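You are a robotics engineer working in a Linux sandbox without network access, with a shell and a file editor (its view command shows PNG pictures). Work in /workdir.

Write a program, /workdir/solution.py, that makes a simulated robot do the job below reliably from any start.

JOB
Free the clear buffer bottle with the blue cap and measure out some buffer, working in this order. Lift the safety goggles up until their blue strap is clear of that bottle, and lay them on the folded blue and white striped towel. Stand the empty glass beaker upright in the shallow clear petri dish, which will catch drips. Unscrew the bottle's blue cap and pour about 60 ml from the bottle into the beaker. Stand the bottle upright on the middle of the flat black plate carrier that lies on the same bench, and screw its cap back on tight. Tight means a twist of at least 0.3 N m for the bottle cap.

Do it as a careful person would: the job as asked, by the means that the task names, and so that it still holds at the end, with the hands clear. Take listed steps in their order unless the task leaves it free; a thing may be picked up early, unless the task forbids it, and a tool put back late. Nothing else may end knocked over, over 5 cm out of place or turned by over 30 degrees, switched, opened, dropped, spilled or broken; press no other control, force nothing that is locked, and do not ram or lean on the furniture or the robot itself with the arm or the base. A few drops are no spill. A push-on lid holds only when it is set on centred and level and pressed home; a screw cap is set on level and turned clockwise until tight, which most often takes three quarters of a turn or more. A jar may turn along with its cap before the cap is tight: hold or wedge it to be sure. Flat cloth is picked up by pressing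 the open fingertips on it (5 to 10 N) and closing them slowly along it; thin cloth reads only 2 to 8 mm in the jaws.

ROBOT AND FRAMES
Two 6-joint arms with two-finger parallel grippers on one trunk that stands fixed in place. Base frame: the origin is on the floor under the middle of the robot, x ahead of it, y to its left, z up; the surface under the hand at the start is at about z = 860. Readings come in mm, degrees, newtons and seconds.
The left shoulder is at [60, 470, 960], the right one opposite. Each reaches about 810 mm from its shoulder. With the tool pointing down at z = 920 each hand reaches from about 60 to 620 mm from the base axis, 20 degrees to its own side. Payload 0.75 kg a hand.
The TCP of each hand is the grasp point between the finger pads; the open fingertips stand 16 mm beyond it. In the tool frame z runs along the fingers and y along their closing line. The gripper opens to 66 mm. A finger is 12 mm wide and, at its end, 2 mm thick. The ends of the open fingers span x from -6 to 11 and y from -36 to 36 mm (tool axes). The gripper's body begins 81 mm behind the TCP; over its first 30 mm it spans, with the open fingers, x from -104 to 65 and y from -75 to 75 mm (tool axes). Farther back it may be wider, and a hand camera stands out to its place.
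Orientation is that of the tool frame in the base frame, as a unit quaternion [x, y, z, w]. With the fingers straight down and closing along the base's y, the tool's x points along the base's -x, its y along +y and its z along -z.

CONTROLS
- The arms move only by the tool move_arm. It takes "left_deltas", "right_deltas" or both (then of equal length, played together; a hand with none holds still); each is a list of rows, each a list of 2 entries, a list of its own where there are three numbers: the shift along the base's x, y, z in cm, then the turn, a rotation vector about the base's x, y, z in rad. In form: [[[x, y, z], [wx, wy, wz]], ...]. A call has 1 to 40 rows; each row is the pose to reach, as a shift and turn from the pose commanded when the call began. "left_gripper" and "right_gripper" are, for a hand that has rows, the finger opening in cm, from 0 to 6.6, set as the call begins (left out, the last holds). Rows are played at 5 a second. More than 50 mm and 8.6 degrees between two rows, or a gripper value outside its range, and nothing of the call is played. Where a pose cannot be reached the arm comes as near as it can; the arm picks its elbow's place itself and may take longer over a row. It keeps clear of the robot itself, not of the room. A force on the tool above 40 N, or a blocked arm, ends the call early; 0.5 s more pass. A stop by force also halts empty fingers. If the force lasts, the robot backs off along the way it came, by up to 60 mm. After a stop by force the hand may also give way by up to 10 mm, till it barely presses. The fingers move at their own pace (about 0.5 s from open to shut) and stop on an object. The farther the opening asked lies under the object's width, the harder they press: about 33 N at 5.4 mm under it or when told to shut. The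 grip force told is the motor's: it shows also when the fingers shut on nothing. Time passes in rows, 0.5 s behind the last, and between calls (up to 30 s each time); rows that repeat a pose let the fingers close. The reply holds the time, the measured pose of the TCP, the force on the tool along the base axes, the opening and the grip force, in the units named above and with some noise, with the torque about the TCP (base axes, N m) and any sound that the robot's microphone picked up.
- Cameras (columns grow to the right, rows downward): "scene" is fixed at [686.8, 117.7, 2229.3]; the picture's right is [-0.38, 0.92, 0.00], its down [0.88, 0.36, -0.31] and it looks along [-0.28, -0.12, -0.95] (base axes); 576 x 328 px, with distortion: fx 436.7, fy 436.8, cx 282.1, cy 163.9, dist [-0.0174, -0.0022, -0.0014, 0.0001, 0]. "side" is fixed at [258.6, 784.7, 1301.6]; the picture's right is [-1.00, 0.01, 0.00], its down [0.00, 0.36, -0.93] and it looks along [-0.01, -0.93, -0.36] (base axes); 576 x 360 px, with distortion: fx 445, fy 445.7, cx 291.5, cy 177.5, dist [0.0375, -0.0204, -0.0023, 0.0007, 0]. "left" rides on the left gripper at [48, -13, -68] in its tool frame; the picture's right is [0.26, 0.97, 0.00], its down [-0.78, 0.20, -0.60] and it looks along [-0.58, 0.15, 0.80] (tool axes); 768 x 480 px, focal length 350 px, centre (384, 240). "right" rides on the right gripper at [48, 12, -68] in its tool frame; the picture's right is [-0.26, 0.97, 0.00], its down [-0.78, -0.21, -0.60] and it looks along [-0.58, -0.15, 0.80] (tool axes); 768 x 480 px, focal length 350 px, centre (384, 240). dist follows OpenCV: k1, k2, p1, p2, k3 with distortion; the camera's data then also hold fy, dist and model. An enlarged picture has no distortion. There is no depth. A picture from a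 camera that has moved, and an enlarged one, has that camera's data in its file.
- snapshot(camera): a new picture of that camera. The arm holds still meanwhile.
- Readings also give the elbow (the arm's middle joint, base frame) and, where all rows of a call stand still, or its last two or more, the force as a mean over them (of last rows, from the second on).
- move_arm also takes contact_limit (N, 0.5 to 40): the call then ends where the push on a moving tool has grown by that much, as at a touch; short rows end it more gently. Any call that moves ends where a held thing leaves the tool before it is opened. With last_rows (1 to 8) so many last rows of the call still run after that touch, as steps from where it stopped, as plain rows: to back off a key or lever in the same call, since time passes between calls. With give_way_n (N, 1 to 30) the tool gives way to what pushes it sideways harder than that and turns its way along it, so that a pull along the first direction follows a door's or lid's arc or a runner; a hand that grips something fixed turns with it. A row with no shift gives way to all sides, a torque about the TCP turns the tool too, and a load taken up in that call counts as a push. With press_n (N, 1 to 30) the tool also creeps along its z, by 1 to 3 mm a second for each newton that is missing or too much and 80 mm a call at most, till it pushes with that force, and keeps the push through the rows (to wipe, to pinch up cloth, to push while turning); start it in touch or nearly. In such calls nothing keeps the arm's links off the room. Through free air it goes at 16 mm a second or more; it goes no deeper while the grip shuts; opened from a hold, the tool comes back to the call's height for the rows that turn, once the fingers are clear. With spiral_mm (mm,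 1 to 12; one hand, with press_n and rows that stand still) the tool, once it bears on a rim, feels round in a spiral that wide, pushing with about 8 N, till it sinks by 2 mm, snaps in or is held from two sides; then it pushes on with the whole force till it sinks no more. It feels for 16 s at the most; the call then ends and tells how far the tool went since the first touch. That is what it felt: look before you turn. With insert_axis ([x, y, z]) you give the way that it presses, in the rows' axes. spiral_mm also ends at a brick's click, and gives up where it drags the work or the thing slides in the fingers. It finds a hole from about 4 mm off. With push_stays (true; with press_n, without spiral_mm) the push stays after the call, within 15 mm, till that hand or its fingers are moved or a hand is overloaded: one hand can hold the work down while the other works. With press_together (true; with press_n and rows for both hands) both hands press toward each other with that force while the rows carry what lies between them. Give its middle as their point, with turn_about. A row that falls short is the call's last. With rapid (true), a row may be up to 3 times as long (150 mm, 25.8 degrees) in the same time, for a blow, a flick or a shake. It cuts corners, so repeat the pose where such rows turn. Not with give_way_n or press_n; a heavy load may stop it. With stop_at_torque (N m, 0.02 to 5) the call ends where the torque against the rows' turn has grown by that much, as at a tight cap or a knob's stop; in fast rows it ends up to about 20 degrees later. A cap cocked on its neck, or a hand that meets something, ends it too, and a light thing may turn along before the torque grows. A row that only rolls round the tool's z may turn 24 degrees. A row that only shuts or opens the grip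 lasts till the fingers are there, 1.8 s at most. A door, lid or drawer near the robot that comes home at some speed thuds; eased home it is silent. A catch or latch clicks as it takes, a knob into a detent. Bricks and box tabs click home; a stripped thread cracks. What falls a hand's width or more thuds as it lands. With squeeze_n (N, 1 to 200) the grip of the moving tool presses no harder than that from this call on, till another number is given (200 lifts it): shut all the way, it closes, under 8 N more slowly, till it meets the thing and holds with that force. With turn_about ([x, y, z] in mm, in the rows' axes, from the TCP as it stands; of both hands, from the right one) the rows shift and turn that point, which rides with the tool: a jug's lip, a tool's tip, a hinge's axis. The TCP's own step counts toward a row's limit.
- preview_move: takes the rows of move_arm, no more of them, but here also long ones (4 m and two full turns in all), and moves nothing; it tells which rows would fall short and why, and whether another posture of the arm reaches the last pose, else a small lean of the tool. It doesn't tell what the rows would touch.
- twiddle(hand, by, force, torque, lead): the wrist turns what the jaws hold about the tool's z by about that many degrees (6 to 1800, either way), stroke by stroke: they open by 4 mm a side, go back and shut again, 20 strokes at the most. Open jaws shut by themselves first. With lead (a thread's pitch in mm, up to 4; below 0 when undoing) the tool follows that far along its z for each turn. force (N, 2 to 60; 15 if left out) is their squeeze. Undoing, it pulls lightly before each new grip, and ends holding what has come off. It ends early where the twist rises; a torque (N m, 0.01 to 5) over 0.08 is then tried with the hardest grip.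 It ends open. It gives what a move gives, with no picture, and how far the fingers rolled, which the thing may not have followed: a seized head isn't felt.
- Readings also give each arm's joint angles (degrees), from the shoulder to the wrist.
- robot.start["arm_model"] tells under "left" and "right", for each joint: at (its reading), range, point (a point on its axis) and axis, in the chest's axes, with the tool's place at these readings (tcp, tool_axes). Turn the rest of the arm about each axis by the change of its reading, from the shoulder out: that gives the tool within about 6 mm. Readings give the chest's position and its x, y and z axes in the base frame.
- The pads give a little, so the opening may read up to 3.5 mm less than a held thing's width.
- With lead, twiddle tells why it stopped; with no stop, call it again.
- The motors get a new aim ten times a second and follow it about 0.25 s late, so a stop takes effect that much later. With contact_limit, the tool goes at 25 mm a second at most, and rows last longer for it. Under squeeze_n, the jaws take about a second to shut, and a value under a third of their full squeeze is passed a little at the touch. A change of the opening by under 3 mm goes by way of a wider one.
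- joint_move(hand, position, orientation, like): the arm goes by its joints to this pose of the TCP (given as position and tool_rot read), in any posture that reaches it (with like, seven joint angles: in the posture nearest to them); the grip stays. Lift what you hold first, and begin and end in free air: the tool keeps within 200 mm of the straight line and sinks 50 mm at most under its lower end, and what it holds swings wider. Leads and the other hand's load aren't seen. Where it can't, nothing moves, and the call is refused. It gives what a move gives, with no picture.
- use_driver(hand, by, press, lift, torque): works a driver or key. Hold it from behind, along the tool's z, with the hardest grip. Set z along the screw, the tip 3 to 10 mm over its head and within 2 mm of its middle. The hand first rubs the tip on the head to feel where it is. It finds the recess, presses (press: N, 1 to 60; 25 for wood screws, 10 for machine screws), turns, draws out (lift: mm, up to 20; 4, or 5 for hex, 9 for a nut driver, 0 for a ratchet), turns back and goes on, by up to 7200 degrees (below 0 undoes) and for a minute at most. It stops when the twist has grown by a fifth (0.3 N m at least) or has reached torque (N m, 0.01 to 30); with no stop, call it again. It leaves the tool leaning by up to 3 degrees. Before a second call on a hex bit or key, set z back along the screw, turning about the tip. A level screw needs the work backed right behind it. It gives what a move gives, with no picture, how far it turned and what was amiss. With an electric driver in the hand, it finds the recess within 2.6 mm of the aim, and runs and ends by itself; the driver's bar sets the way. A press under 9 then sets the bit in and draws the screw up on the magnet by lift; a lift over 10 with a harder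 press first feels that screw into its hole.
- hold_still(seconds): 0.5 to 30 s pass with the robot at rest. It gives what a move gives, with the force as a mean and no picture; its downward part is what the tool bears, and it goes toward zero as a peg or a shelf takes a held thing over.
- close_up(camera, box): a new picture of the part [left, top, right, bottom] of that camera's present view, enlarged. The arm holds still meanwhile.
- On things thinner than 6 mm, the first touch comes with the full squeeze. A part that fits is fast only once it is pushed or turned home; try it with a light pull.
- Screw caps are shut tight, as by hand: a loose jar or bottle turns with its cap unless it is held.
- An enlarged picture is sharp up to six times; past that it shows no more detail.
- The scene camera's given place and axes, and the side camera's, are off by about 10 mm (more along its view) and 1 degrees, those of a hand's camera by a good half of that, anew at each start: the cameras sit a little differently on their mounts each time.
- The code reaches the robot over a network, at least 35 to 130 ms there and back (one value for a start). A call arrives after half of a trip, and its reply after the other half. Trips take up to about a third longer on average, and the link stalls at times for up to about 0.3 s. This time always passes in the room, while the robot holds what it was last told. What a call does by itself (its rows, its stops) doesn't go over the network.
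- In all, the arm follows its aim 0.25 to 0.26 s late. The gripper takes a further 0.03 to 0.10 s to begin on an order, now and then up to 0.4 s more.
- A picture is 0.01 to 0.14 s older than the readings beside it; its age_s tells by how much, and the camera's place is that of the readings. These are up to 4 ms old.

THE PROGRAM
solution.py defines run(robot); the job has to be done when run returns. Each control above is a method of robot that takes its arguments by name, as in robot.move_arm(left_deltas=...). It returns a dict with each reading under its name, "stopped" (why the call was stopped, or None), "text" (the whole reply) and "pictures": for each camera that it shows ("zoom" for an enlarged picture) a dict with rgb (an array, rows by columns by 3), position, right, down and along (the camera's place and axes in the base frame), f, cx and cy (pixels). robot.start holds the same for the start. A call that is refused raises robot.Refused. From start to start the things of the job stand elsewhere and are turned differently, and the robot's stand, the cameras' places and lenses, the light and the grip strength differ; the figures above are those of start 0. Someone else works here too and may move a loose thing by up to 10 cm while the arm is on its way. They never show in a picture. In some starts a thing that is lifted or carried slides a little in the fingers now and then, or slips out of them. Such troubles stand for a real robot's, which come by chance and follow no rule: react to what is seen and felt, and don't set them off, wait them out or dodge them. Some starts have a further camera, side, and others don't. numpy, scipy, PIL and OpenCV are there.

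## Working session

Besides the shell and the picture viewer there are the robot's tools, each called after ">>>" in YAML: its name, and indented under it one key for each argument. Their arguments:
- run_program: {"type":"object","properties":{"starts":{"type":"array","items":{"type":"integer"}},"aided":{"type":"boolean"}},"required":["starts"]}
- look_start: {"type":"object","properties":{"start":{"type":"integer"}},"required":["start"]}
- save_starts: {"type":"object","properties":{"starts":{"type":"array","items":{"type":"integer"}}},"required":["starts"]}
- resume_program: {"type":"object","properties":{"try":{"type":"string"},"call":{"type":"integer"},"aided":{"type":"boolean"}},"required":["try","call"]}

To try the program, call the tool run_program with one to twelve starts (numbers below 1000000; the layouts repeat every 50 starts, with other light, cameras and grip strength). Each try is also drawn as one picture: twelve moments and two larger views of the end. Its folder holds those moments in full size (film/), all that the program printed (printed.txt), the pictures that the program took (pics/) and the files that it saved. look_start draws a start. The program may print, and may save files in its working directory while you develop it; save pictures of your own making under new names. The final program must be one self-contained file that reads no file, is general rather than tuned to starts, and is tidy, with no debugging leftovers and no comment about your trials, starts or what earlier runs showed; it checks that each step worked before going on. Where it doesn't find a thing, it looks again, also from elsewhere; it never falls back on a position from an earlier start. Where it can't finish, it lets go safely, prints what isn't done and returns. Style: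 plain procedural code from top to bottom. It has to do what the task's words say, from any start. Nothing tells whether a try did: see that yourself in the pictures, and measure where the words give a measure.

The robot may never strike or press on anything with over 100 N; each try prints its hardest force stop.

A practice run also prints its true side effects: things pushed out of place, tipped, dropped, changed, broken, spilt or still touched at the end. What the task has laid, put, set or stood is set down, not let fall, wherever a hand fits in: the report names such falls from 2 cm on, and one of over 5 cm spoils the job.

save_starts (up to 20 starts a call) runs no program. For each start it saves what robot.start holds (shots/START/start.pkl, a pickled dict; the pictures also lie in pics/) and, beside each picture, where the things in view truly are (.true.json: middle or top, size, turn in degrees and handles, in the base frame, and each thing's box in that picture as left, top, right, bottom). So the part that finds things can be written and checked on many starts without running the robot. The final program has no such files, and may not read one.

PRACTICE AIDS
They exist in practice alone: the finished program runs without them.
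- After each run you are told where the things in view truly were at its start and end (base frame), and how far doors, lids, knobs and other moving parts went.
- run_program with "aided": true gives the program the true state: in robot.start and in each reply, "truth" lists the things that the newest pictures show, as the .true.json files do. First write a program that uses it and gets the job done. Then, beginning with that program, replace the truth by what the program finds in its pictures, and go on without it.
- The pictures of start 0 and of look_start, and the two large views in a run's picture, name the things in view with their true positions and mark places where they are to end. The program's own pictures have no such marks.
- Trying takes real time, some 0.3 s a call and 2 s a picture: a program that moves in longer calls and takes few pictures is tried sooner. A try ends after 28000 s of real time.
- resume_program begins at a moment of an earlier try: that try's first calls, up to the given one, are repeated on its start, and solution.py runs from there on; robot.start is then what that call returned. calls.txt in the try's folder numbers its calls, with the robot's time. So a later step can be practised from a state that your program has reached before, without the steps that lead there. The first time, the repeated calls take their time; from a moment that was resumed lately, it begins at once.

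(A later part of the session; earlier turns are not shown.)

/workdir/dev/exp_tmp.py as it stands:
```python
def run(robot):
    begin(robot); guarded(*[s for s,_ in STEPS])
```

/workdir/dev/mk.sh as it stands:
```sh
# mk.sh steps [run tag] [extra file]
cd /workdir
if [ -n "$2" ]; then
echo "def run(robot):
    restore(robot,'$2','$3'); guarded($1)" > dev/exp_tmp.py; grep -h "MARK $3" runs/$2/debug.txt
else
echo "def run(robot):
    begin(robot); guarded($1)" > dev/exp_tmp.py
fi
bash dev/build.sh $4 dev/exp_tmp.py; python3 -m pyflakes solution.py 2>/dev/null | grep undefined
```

```bash
cd /workdir && cat src/e_see.py; cat dev/dbg.py dev/build.sh dev/sum.sh
```

```text
# ---------------------------------------------------------------- finding things

def blueness(view, sigma=0.7):
    red, _, blue = cv2.split(blur(view["rgb"], sigma))
    return np.log((blue + 12) / (red + 12))


def curve(height, corners, measure=log_grey):
    """A level edge of a thing: its height over the thing's foot and what shows it, and its points as complex numbers."""
    corners = np.array([complex(*corner) for corner in corners])
    run = np.r_[0, np.cumsum(np.abs(np.diff(corners)))]
    return (height, measure), np.interp(np.arange(0, run[-1], 0.5), run, corners)


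def ring(height, radius, measure=log_grey, centre=(0, 0)):
    return curve(height, [centre + radius * level(angle)[:2] for angle in range(0, 361, 4)], measure)


def mirrored(*curves):
    return [(layer, side) for layer, points in curves for side in (points, points.conj())]


# The things' edges in their own frames. The goggles' x points to the strap, the carrier's away from its screws.
SHAPES = {
    "bottle": [ring(150.7, 20.6, blueness)],
    "cap": [ring(15.3, 20.7, blueness), ring(15.3, 20.6), ring(0.5, 20.8, blueness)],
    "collar": [ring(131.5, 20.8, blueness), ring(131.5, 17.8, blueness)],
    "beaker": [ring(93.5, 34.6), ring(93.5, 34.0), ring(0, 22.2), ring(0, 27.2)],
    "rim": [ring(93.5, 34.6), ring(93.5, 34.0)],
    "dish": [ring(12.5, 43.0), ring(0, 33.0), ring(0, 37.4)],
    "carrier": [ring(25, 4, centre=(-50, 25)), ring(25, 4, centre=(-50, -25))] + mirrored(
        curve(23, [(-66, 0), (-66, 45), (66, 45), (66, 0)]),
        curve(20, [(-79, 0), (-79, 52), (-70, 61), (79, 61), (88, 52), (88, 0)]),
        curve(22, [(-35, 52), (-73, 52), (-73, 30)]), curve(22, [(35, 52), (73, 52), (73, 30)])),
    "goggles": mirrored(
        curve(19, [(78, 0), (77, 18), (73, 36), (68, 49)], blueness),
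        curve(28, [(68, 49), (65, 55), (50, 70), (41, 75)], blueness),
        curve(40, [(41, 75), (31, 79), (10, 80), (-6, 78)], blueness),
        curve(72, [(-80, 0), (-77, 23), (-68, 45), (-60, 57)]),
        curve(72, [(-39, 0), (-38, 13), (-35, 26), (-30, 40), (-22, 55)])),
}


def laid_flat(view, points, measure):
    """An image made from a view, as it lies on a level grid of points, and the weight that each cell deserves."""
    ray = points - view["pose"][0]
    footprint = (ray @ view["pose"][1][:, 2]) ** 2 / view["f"] / np.maximum(np.abs(ray[..., 2]), 1)
    pixels = project(view, points)
    weight = sample(view["clear"], pixels) / (1 + (footprint / 1.2) ** 4)
    finest = np.percentile(footprint[weight > 0], 30) if weight.any() else 1.0
    sigma = np.clip(0.4 * (points[1, 0, 0] - points[0, 0, 0]) / finest, 0.5, 4)
    return sample(measure(view, sigma), pixels), weight.astype(np.float32)


def edge_field(views, points, measure):
    """How clearly the views agree on an edge in each cell, as a phasor at twice its angle, and where they see."""
    cell = points[1, 0, 0] - points[0, 0, 0]
    total, seen = 0, 0
    for view in views:
        flat, weight = laid_flat(view, points, measure)
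        dx, dy = np.gradient(flat, cell)
        dx2, dy2, dxy = (blur(part, max(0.7, 0.6 / cell)) for part in (dx * dx, dy * dy, dx * dy))
        total = total + weight * (dx2 - dy2 + 2j * dxy) / (dx2 + dy2 + (0.04 / max(cell, 1)) ** 2)
        seen = seen + weight
    return np.array([total / np.maximum(seen, 0.1), np.minimum(seen / 0.1, 1)], np.complex64)


def stamp(curves, yaw, cell, half):
    """The edge field that curves would make, and the cells that they cover."""
    image = np.zeros((2, 2 * half + 1, 2 * half + 1), np.complex64)
    for points in curves:
        points = points * np.exp(1j * np.radians(yaw)) / cell
        cells = np.round(points.real).astype(int) + half, np.round(points.imag).astype(int) + half
        np.add.at(image[0], cells, -np.exp(2j * np.angle(np.gradient(points))))
        np.add.at(image[1], cells, 1)
    return image


def match_shape(views, shape, low, high, floor, cell, yaws, taken=()):
    """The best fit of a shape whose middle lies between two corners, off places taken: its score, middle and yaw."""
    half = int(max(np.abs(points).max() for _, points in shape) / cell) + 2
    count = sum(len(points) for _, points in shape)
    plane = grid(low - half * cell, high + half * cell, cell, floor)
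    size = [fft.next_fast_len(side) for side in plane.shape[:2]]
    spectra = {(height, measure): fft.fft2(edge_field(views, plane + height * UP, measure), size)
               for height, measure in dict(shape)}
    middles = plane[half:-half, half:-half, :2]
    free = np.all([np.linalg.norm(middles - point[:2], axis=2) > 62 for point in taken], 0)
    fits = []
    for yaw in yaws:
        product = sum(spectrum * fft.fft2(stamp([points for other, points in shape if other == layer],
                                                yaw, cell, half), size).conj() for layer, spectrum in spectra.items())
        agree, seen = fft.ifft2(product).real[:, :plane.shape[0] - 2 * half, :plane.shape[1] - 2 * half]
        score = np.pad(free * agree / np.maximum(seen, 0.6 * count), 1, "edge")
        i, j = np.array(np.unravel_index(score[1:-1, 1:-1].argmax(), agree.shape)) + 1
        index = np.array([i + peak_shift(score[i - 1:i + 2, j]), j + peak_shift(score[i, j - 1:j + 2])]) - 1
        fits.append((float(score[i, j]), at(low + cell * index, floor), float(yaw)))
    return max(fits, key=lambda fit: fit[0])


def find_shape(name, views, low, high, floor=BENCH, taken=()):
    """A rough search between two corners, then a fine one."""
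    shape, is_round = SHAPES[name], name not in ("carrier", "goggles")
    _, middle, yaw = match_shape(views, shape, low, high, floor, 1.25 if is_round else 2.0,
                                 [0] if is_round else range(0, 360, 4), taken)
    return match_shape(views, shape, middle[:2] - 6, middle[:2] + 6, floor, 0.5,
                       [0] if is_round else yaw + np.arange(-3, 4))


def find_towel(views, low, high):
    """The patch where blue and white stripes alternate: its share of a towel's area, middle and yaw."""
    cell = 2.0
    points = grid(low - 120, high + 120, cell, BENCH + 16)
    flats = [laid_flat(view, points, blueness) for view in views]
    flat = sum(image * weight for image, weight in flats) / (sum(weight for _, weight in flats) + 1e-3)
    disc = cv2.getStructuringElement(cv2.MORPH_ELLIPSE, (17, 17))
    blue = (flat > np.median(flat) + 0.2).astype(np.uint8)
    stripes = blue - cv2.morphologyEx(blue, cv2.MORPH_OPEN, disc)
    stripes = cv2.morphologyEx(stripes, cv2.MORPH_OPEN, np.ones((3, 3)))
    patch = cv2.morphologyEx(cv2.morphologyEx(stripes, cv2.MORPH_CLOSE, disc), cv2.MORPH_OPEN, disc)
    outlines = cv2.findContours(patch, cv2.RETR_EXTERNAL, cv2.CHAIN_APPROX_SIMPLE)[0]
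    if not outlines:
        return 0.0, at(low, BENCH), 0.0
    outline = max(outlines, key=cv2.contourArea)
    (j, i), _, angle = cv2.minAreaRect(outline)
    return cv2.contourArea(outline) * cell ** 2 / 155 ** 2, at(points[0, 0, :2] + cell * np.array([i, j]), BENCH), -angle


LEAST_SCORES = {"bottle": 0.6, "dish": 0.57, "beaker": 0.55, "carrier": 0.6, "goggles": 0.55, "towel": 0.35}


def bottle_shape():
    return "collar" if now.get("open") else "bottle"


def locate(name, views, low, high, floor=BENCH):
    """The best pose for a thing between two corners, and how well it fits; a fit of 1 or more is a sure one."""
    if name == "towel":
        score, middle, yaw = find_towel(views, low, high)
        if name in things and length(middle - things[name][0]) < 12 + 80 * (1 - score):
            middle, yaw = things[name][0], heading(things[name][1][:, 0])
    else:
        on_bench = floor == BENCH
        rivals = ("bottle", "dish") if name == "beaker" and on_bench and (high - low).max() > 60 else ()
        shape = "rim" if name == "beaker" and not on_bench else bottle_shape() if name == "bottle" else name
        score, middle, yaw = find_shape(shape, views, low, high, floor, [things[n][0] for n in rivals if n in things])
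    DEBUG('locate', name, round(score, 2), middle, yaw, [v['camera'] for v in views], 'true', true_place(name))
    return (middle, rot_z(np.radians(yaw))), score / LEAST_SCORES[name]


def look(name, *hands):
    """Look at a thing afresh, where it was and then round about. If it is nowhere else, a part of it will do."""
    foot = things[name][0]
    own, size = [snapshot(hand) for hand in hands], np.abs(SKINS[name]).max()

    def within(reach):
        views = own + [close_up("scene", foot + SKINS[name][:, 2].max() / 2 * UP, size + reach)]
        keep('look', (name, views, foot, foot[2]))
        return locate(name, views, foot[:2] - reach, foot[:2] + reach, foot[2])

    pose, fit = within(12)
    fit *= np.abs(pose[0] - foot).max() < 10
    if fit < 1:
        elsewhere, other_fit = within(125)
        if other_fit >= 1:
            pose = elsewhere
        elif fit < 0.7:
            raise Trouble(f"the {name} is not to be seen")
    misled_by_dish = name == "beaker" and foot[2] > BENCH and not hands and length(pose[0] - foot) < 25
    if not misled_by_dish:
        things[name] = pose


def search(names):
    """Look for things all over the bench: from above, and if need be with the hands' cameras."""
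    views, missing = overview(), list(names)
    for hand, side in ((None, 0), ("left", 1), ("right", -1)):
        if hand and missing and hand not in held:
            for position, towards, pitch, roll in SURVEY[:3]:
                pose = np.array(position) * [1, side, 1], tool(side * towards, pitch, side * roll)
                swing(hand, nearest_posture(hand, pose, parked(hand)))
                call("hold_still", seconds=0.5)
                views.append(snapshot(hand))
            swing(hand, parked(hand))
        for name in list(missing):
            pose, fit = locate(name, views, *WORKSPACE)
            if fit >= 1:
                things[name] = pose
                missing.remove(name)
    if missing:
        raise Trouble("not found: " + ", ".join(missing))


def clutter():
    """Points on the outlines of the bright things on the bench, the bottle left out."""
    points, views = grid(*WORKSPACE, 4, BENCH + 10), overview()
    flats = [laid_flat(view, points, log_grey) for view in views]
    seen = sum(weight for _, weight in flats)
    flat = sum(image * weight for image, weight in flats) / (seen + 1e-6)
    three = np.ones((3, 3))
    lightest, darkest = cv2.dilate(flat, three), cv2.erode(flat, three)
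    outlines = (lightest - darkest > 0.35) & (lightest > np.median(flat[seen > 0]) + 0.45) & (cv2.erode(seen, three) > 0)
    points = points[outlines]
    eye, foot = views[0]["pose"][0], things["bottle"][0]
    shadow = [eye + (foot + z * UP - eye) * (eye[2] - BENCH) / (eye[2] - BENCH - z) for z in (0, 50, 100, 150)]
    return points[cdist(points, shadow).min(1) > 46]


def cap_in_hand(view, hold):
    """The cap's pose in the tool frame, from its outline in the hand's own view, and how well that fits."""
    camera, middle = model["right", "camera"], place(hold, 8 * UP)
    near = heading(place(inverse(hold), camera[0]))
    arc = np.array([level(near + turn) for turn in np.linspace(-66, 66, 14)])
    sides = np.array([level(near + side * 76) for side in (-1, 1) for _ in range(7)])
    # The near edges of top and bottom, their far edges, the wall's upper end and its sides; and the way out of each.
    edges = np.array([20.3 * arc + 7.8 * UP, 20.7 * arc - 7.8 * UP, 7.8 * UP - 20.3 * arc, -7.8 * UP - 20.7 * arc,
                      21 * arc + 6.5 * UP, 21 * sides + np.outer(np.tile(np.linspace(-6, 5, 7), 2), UP)])
    outward = np.array([[UP] * 14, [-UP] * 14] * 2 + [[UP] * 14, sides])
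    best = np.zeros(4)
    for width, steps, counts in ((0.9, (1.3, 1.2, 1.3, 4), (7, 1, 7, 8)), (0.35, (0.4, 0.4, 0.4, 1), (4, 2, 4, 5))):
        colours = np.dstack([log_grey(view, 2.5 * width), 2 * blueness(view, 2.5 * width)])
        tries = best + steps * np.array(list(itertools.product(*[range(-count, count + 1) for count in counts])))
        axes = Rotation.from_euler("y", tries[:, 3:], degrees=True).as_matrix() @ hold[1]
        inner, outer = (sample(colours, project(view, np.einsum("nij,ekj->neki", axes, edges + step * outward)
                                                + (middle + tries[:, :3])[:, None, None], camera))
                        for step in (-width, width))
        clear = np.tanh(np.linalg.norm(inner - outer, axis=3) / 0.5).mean(2)
        eye = np.sum((camera[0] - middle - tries[:, :3]) * axes[:, :, 2], 1)
        rims = np.where(np.c_[eye > 8, eye < -8], clear[:, 2:4], clear[:, :2])
        blue = np.clip(inner[:, 1::4, :, 1] / 0.4, 0, 1).mean((1, 2))
        scores = (rims.sum(1) + clear[:, 4] / 2 + 1.5 * clear[:, 5]) / 4 * blue
        best = tries[scores.argmax()]
    return shifted(turned(hold, middle, np.radians([0, best[3], 0])), best[:3]), scores.max()


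def collar_shift(view, tool_pose, hold):
    """How far the held bottle's blue collar has slid between the fingers, if it is to be seen."""
    shifts = grid((-36, -36), (36, 36), 1, 0).reshape(-1, 3) @ tool_pose[1][:, [0, 2, 1]].T
    blue = np.clip(blueness(view, 1.5) / 0.5, 0, 1)
    rings = (place(compose(tool_pose, hold), [131 * UP + radius * level(turn) for turn in range(0, 360, 10)])
             for radius in (19.5, 12))
    on, within = (sample(blue, project(view, shifts[:, None] + points)).mean(1) for points in rings)
    DEBUG('collar', shifts[(on - within).argmax()], (on - within).max())
    return shifts[(on - within).argmax()] * ((on - within).max() > 0.35)


BORE, ML_PER_MM = 32.3, 3.29  # the beaker's inner radius, and its graduation
LEVELS = np.arange(0, 45, 0.25)
EDGES = np.r_[np.linspace(-60, 60, 24), np.linspace(120, 240, 24)]  # the far and the near edge of a surface, in degrees


def steps_down(view, foot, heights, turns):
    """How much lighter it is just under than just over the beaker's wall: by shift aside, height and turn round it."""
    towards = heading(foot - view["pose"][0])
    middles = foot + np.arange(-8, 9)[:, None, None] * level(towards + 90) + heights[:, None] * UP
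    points = middles[:, :, None] + [BORE * level(towards + turn) for turn in turns]
    grey = log_grey(view, 1.2)
    return sample(grey, project(view, points - 0.7 * UP)) - sample(grey, project(view, points + 0.7 * UP))


def surface_edges(view, foot):
    """How much a surface at each level would outshine its surroundings along its edges."""
    return steps_down(view, foot, LEVELS, EDGES) * np.sign(np.cos(np.radians(EDGES)))


def base_height(view, foot):
    """How far over its supposed foot a view shows the dark edge of the empty beaker's base; 0 if the dish hides it."""
    heights = np.arange(-6, 6, 0.25)
    scores = np.tanh(steps_down(view, foot, heights, np.linspace(152, 208, 16))).mean(2).max(0)
    DEBUG('base', heights[scores.argmax()], scores.max())
    return heights[scores.argmax()] if scores.max() > 0.4 else 0.0


def contents(view, foot, when_empty):
    """The millilitres in the beaker, or None if no still surface shows that was not there before."""
    scores = np.tanh((surface_edges(view, foot) - maximum_filter1d(when_empty.clip(0), 3, axis=1)) / 0.04).mean(2).max(0)
    DEBUG('level', LEVELS[scores.argmax()], round(scores.max(), 2), round(scores[np.abs(LEVELS - LEVELS[scores.argmax()]) > 2.5].max(), 2))
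    return ML_PER_MM * LEVELS[scores.argmax()] if scores.max() > 0.45 else None

import pickle, time as _time
np.set_printoptions(precision=2, suppress=True, linewidth=220)
LOG=[]
def DEBUG(*a):
    with open('debug.txt','a') as f: print('[%.0f]'%now.get('time',0),*a,file=f)
def keep(tag,v): LOG.append((tag,v)); return v
def save():
    pickle.dump({'log':LOG,'model':model,'lead':lead,'aim':aim,'now':{k:v for k,v in now.items() if k!='robot'}},open('log.pkl','wb'))
def restore(robot,run,exact=True):
    d=pickle.load(open('/workdir/runs/%s/log.pkl'%run,'rb'))
    model.update(d['model']); now.update(d['now']); now['robot']=robot
    call('hold_still',seconds=0.5)
    for h in HANDS: forget_aim(h)
    if exact and 'aim' in d: aim.update(d['aim']); lead.update(d['lead'])
def truth(r,name):
    return [t for t in r['truth'] if t['name']==name and ('centre' in t or name=='bench carrier')][0]
def jgo(hand,pose,q=None,**kw):
    q=nearest_posture(hand,pose,joints(hand) if q is None else np.radians(q))
    assert q is not None,'no ik'
    return play(hand,joint_line(hand,joints(hand),q),**kw)
def err(hand,pose):
    a=pose_of(hand); return np.r_[a[0]-pose[0],np.degrees(rotvec(a[1]@pose[1].T))].round(1)
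def st(hand): return 'gap',gap(hand),now[hand+'_finger_force'],'F',now[hand+'_force'],'T',now[hand+'_torque']
def fine(hand,pose,n=4,tol=1.0,**kw):
    slide(hand,pose,**kw); out=[err(hand,pose)]
    for k in range(n):
        d,a=miss(hand,pose)
        if d<tol and a<.7: break
        slide(hand,pose); out.append(err(hand,pose))
    return ' '.join(map(str,out))
def tr(r,*names):
    return [(t['name'],t['centre'],t['yaw'],t['tilt'],t['foot_top_z']) for t in r['truth'] if t['name'] in names and 'centre' in t]
def peek(cam,c,r,*names):
    v=keep('peek',close_up(cam,np.array(c,float),r)); DEBUG('  peek',len(LOG),tr(now['last'],*names)); return v
def fixside(robot):
    model['side','camera']=np.zeros(3),np.eye(3); now['whole','side']=make_view('side',robot.snapshot(camera='side')['pictures']['side'])
_call=call
def call(control,**a):
    r=_call(control,**a); now['last']={k:v for k,v in r.items() if k!='pictures'}
    if r.get('stopped'): DEBUG('STOP',control,r['stopped'])
    for k in r:
        if 'sound' in k or 'hear' in k or 'short' in k: DEBUG('NOTE',k,r[k])
    return r
def rel():
    try: return _rel()
    except IndexError: return 'no truth'
def _rel():
    b,c=truth(now['last'],'buffer bottle'),truth(now['last'],'bottle cap')
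    return 'cap-b %s %d tilt %d %d b %s %d'%(np.array(c['centre'])-b['centre'],(c['yaw']-b['yaw'])%360,b['tilt'],c['tilt'],b['centre'],b['yaw'])
def jac(h,q):
    p,R=forward(h,q); J=np.zeros((6,6))
    for i in range(6):
        d=np.zeros(6); d[i]=1e-5; p2,R2=forward(h,q+d); J[:3,i]=(p2-p)/1e-5/1000; J[3:,i]=rotvec(R2@R.T)/1e-5
    return J
_play=play
def play(hand,path,push=None,**o):
    r=_play(hand,path,push,**o); m=miss(hand,forward(hand,path[-1]))
    if not r and (m[0]>25 or m[1]>8): DEBUG('MISS',hand,m,np.degrees(path[-1]))
    return r
TRUE={'bottle':'buffer bottle','beaker':'lab beaker','dish':'petri dish','carrier':'bench carrier','goggles':'safety goggles','towel':'blotting towel','cap':'bottle cap'}
MID={'bottle':74,'beaker':47.5,'goggles':37,'cap':8}
def true_place(name):
    try: t=truth(now['last'],TRUE[name]); return t.get('centre') or t['top'],t['yaw'],t.get('tilt')
    except Exception: return None
def hold_error(hand):
    name=held[hand][0]; t=true_place(name)
    if not t: return 'no truth'
    w=where(name); return 'true-model %s tilt true %s model %.1f'%((np.array(t[0])-place(w,[0,0,MID[name]])).round(1),t[2],np.degrees(np.arccos(min(w[1][2,2],1))))
def slim(x):
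    if isinstance(x,dict) and 'rgb' in x and x['rgb'].ndim==3:
        return dict(x,rgb=cv2.imencode('.jpg',x['rgb'],[cv2.IMWRITE_JPEG_QUALITY,97,cv2.IMWRITE_JPEG_SAMPLING_FACTOR,cv2.IMWRITE_JPEG_SAMPLING_FACTOR_444])[1],clear=cv2.imencode('.png',x['clear'].astype(np.uint8))[1])
    if isinstance(x,(list,tuple)): return type(x)(slim(y) for y in x)
    if isinstance(x,dict): return {k:slim(v) for k,v in x.items()}
    return x
def keep(tag,v): LOG.append((tag,slim(v))); return v
def state(): return dict(model=dict(model),lead=dict(lead),aim=dict(aim),droop=dict(droop),things=dict(things),held=dict(held),now={k:v for k,v in now.items() if k!='robot'})
MARKS={}; NCALL=[0]
def mark(tag): MARKS[tag]=dict(state(),ncall=NCALL[0]); DEBUG('MARK',tag,'call',NCALL[0])
def save(): pickle.dump(dict(state(),log=LOG,marks=MARKS),open('log.pkl','wb'))
def restore(robot,run,tag=None):
    d=pickle.load(open('/workdir/runs/%s/log.pkl'%run,'rb'))
    if tag: d=d['marks'][tag]; NCALL[0]=d['ncall']
    for k in('model','lead','aim','droop','things','held','now'): globals()[k].update(d[k])
    now['robot']=robot
_call2=call
def call(control,**a):
    NCALL[0]+=1
    return _call2(control,**a)
def guarded(*steps):
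    import traceback
    try:
        for s in steps:
            t=_time.process_time(); assert attempt(s); DEBUG('cpu',round(_time.process_time()-t,1)); mark(s.__name__)
    except Exception: DEBUG(traceback.format_exc()[-700:])
    save()
def miss(hand,pose):
    a=pose_of(hand); return length(a[0]-pose[0]),degrees_between(a[1],pose[1])
def fixup(): now.setdefault("back edge", max(foot[0] for foot, _ in things.values()) + 100)
def fixup(): now.setdefault("back edge", max(foot[0] for foot, _ in things.values()) + 100); now.setdefault("cap pitch", 52)
def resteady(): steady_bottle("collar", CARRIER_TOP)
_call3=call; INHAND={}
def call(control,**a):
    r=_call3(control,**a)
    for h in HANDS:
        if h not in held: INHAND.pop(h,0); continue
        n=held[h][0]; t=true_place(n)
        if not t or 'left_joint angles' not in now: continue
        p=place(inverse(pose_of(h)),np.array(t[0])); w=compose(pose_of(h),held[h][1]); dt=t[2]-np.degrees(np.arccos(min(w[1][2,2],1)))
        if h in INHAND and length(p-INHAND[h][0])>(8 if n=='cap' else 3.5): DEBUG('SLID',n,(p-INHAND[h][0]).round(0),'tilt off',round(dt),'z',t[0][2],'gap',gap(h))
        INHAND[h]=p,dt
    return r
cd /workdir; cat src/*.py dev/dbg.py "$@" > solution.py; python3 -m py_compile solution.py; date
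# sum.sh run [pattern]: the lines of a run's debug file that matter
cd /workdir; for d in runs/$1*; do echo "== $d"; grep -a -E "${2:-Trouble|Error|MISS|STOP|SLID|NOTE|take|pull|screw|placed|end |sight|cap in|slope|retry}" $d/debug.txt | cut -c1-${W:-200}; done
```

```bash
sleep 330; cat /tmp/dry.txt
```

```text
(no output)
```

```bash
sleep 60; cat /tmp/dry.txt; wc -l /tmp/a.txt /tmp/b.txt
```

```text
0 21s 322s spot [-15 -15] goal [-60   0]|bott .74|put_ .97|carr 1.00|over .59 e.9|tilt .83|pour 1.00|carr .63 e.7|over .69 e.9|over .51 e.9|carr 1.00
1 16s 341s spot [-15   0] goal [-72 -12]|bott .80|put_ .76|carr .60 e.6|over .50 e.8|tilt .83 e.9|pour .86|carr .59|over .45 e.6|over .36 e.6|carr .84 e.8
2 8s 266s  goal [0 0]|bott .67|over .55|tilt .83|pour .87|carr .51 e.8|over .46 e.7|over .32 e.5
3 15s 332s spot [-15 -30] goal [-24  24]|bott .70|put_ .77|carr 1.00|over .43 e.8|tilt .83|pour .67|carr .51 e.7|over .57 e.8|over .38 e.6|carr .51 e.6
4 18s 372s spot [-75  30] goal [-120  204]|bott .78|put_ .74|carr .59 e.9|over .44 e.7|tilt .83|pour .82 e.9|carr .59|over .47 e.7|over .37 e.7|carr .25 e.5|carr .70
5 19s 323s  goal [-84  96]|bott 1.00|carr 1.00|over .55 e.9|tilt .82 e.9|pour .93|carr .61 e.7|over .70 e.9|over .52 e.7|carr .89
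6 11s 314s  goal [-36   0]|bott .63|carr 1.00|over .47 e.8|tilt .83|pour 1.00|carr .55 e.9|over .48 e.9|over .38 e.6|carr 1.00
7 25s 322s  goal [-36 108]|bott 1.00|carr 1.00|over .55 e.9|tilt .83|pour .99|carr .61 e.7|over .85|over .66 e.9|carr 1.00
8 17s 323s  goal [-36  48]|bott 1.00|carr 1.00|over .55 e.9|tilt .83|pour .93|carr .60 e.7|over .61|over .45 e.8|carr .77
9 21s 323s  goal [-12 156]|bott .85|carr .84|over .52 e.9|tilt .83|pour 1.00|carr .55 e.7|over .57 e.9|over .42 e.6|carr .89
10 23s 311s  goal [-108  108]|bott 1.00|carr .98|over .77|tilt .83|pour 1.00|carr .64 e.7|over .86|over .72 e.9|carr .77
11 15s 319s  goal [-48   0]|bott .69|carr 1.00|over .57 e.8|tilt .83|pour 1.00|carr .58|over .59|over .43 e.7|carr 1.00
12 17s 271s  goal [-24   0]|bott 1.00|carr .97|over .77|tilt .83|pour 1.00|carr .49 e.7|over .44 e.8|over .30 e.5
13 18s 317s  goal [-72 108]|bott .85|carr 1.00|over .42 e.6|tilt .83|pour .93|carr .54 e.7|over .65 e.8|over .48 e.8|carr .53 e.8
14 21s 313s  goal [-12 120]|bott 1.00|carr 1.00|over .67 e.7|tilt .80|pour .93|carr .62 e.7|over .65 e.9|over .49 e.7|carr .55 e.7
15 19s 327s spot [ 0 15] goal [-72  72]|bott 1.00|put_ 1.00|carr 1.00|over .48 e.7|tilt .83|pour .86|carr .61 e.7|over .69 e.8|over .49 e.8|carr .77 e.9
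16 21s 326s  goal [-36 120]|bott 1.00|carr .99|over .55 e.9|tilt .83 e.8|pour .80|carr .62 e.7|over .84 e.9|over .63 e.9|carr .87
17 19s 303s  goal [-48   0]|bott 1.00|carr 1.00|over .66 e.7|tilt .83|pour 1.00|carr .60 e.7|over .65 e.8|over .50 e.8|carr .74
18 21s 321s  goal [-24  24]|bott 1.00|carr 1.00|over .55 e.9|tilt .83|pour .96|carr .60 e.7|over .69 e.9|over .52 e.7|carr .93
19 21s 315s  goal [-48  48]|bott .96|carr 1.00|over .50 e.7|tilt .83|pour 1.00|carr .63 e.7|over .83 e.9|over .63 e.9|carr .50 e.6
20 16s 335s spot [-15   0] goal [-72  48]|bott .77|put_ .85|carr 1.00|over .43 e.7|tilt .83|pour 1.00|carr .55 e.7|over .57 e.8|over .40 e.6|carr .44 e.4
21 23s 323s  goal [-48 168]|bott 1.00|carr .98|over .52 e.8|tilt .83|pour .93|carr .62 e.8|over .62|over .49 e.6|carr 1.00
22 20s 317s spot [-45  30] goal [-120  180]|bott .94|put_ 1.00|carr .93|over .82|tilt .83|pour 1.00|carr .62 e.7|over .85|over .66 e.8|carr 1.00
23 12s 317s  goal [-36 -12]|bott .69|carr 1.00|over .57 e.8|tilt .83|pour .87|carr .55 e.8|over .52 e.7|over .38 e.7|carr 1.00
24 15s 293s  goal [-24  12]|bott 1.00|carr 1.00|over .55 e.9|tilt .83|pour .87|carr .61 e.7|over .84|over .65 e.8
25 19s 324s  goal [-72 108]|bott 1.00|carr 1.00|over .55 e.9|tilt .83|pour .87|carr .61 e.7|over .75|over .58|carr .66
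26 19s 326s spot [-45  45] goal [-96 108]|bott .94|put_ 1.00|carr .93|over .77|tilt .83|pour 1.00|carr .62 e.8|over .66|over .50 e.8|carr .99
27 20s 331s spot [-15   0] goal [-36  60]|bott .80|put_ .76|carr 1.00|over .50 e.8|tilt .82 e.9|pour .78|carr .43 e.7|over .64|over .51 e.7|carr .74
28 18s 338s spot [ 0 45] goal [-144  156]|bott .65|put_ .79|carr 1.00|over .34 e.7|tilt .83|pour 1.00|carr .52 e.7|over .75|over .61 e.8|carr .54
29 19s 330s spot [-15   0] goal [-36  72]|bott .80|put_ .76|carr 1.00|over .50 e.8|tilt .83|pour .87|carr .43 e.7|over .66|over .52 e.8|carr 1.00
30 12s 319s  goal [-84   0]|bott .71|carr .88 e.9|over .53 e.7|tilt .83|pour .86|carr .56 e.7|over .57 e.8|over .38 e.6|carr 1.00
31 19s 303s  goal [-36  84]|bott 1.00|carr 1.00|over .66 e.7|tilt .83|pour 1.00|carr .60 e.7|over .65 e.8|over .50 e.8|carr .90
32 7s 263s  goal [0 0]|bott 1.00|over .55 e.9|tilt .83 e.9|pour .93|carr .49 e.6|over .57 e.8|over .44 e.6
33 17s 311s  goal [-48  12]|bott .96|carr 1.00|over .50 e.7|tilt .83|pour 1.00|carr .60 e.7|over .69 e.9|over .50 e.9|carr .81
34 10s 321s  goal [-36 -24]|bott .69|carr .68 e.7|over .55|tilt .83|pour 1.00|carr .57 e.8|over .45 e.6|over .36 e.6|carr .71
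35 11s 328s spot [-60  30] goal [-120  168]|bott .81 e.9|put_ .92|carr .95|over .61 e.9|tilt .83|pour 1.00|carr .42 e.7|over .29 e.5|over .11 e.5|carr .54 e.5
36 12s 335s spot [-15 -30] goal [-48  84]|bott .70|put_ .77|carr .81 e.9|over .43 e.8|tilt .83|pour .73|carr .53 e.7|over .56 e.8|over .37 e.8|carr .45
37 18s 309s  goal [-60 192]|bott 1.00|carr .96|over .77|tilt .83|pour 1.00|carr .49 e.7|over .44 e.8|over .34 e.5|carr 1.00
38 5s 264s spot [ 15 -45] goal [0 0]|bott .33|put_ .58|over .44 e.6|tilt .80 e.9|pour 1.00|carr .46 e.6|over .42 e.8|over .34 e.5
39 16s 313s  goal [-24  24]|bott 1.00|carr 1.00|over .66|tilt .83 e.9|pour .93|carr .61 e.7|over .69|over .53 e.7|carr 1.00
  20 /tmp/a.txt
  20 /tmp/b.txt
  40 total
```

```bash
cd /workdir && bash dev/mk.sh "*[s for s,_ in STEPS]"; rm -rf old/src_c9a; cp -r src old/src_c9a; df -h . | tail -1
```

```text
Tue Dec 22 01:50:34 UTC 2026
/dev/vda        252G  4.1G   78G   5% /
```

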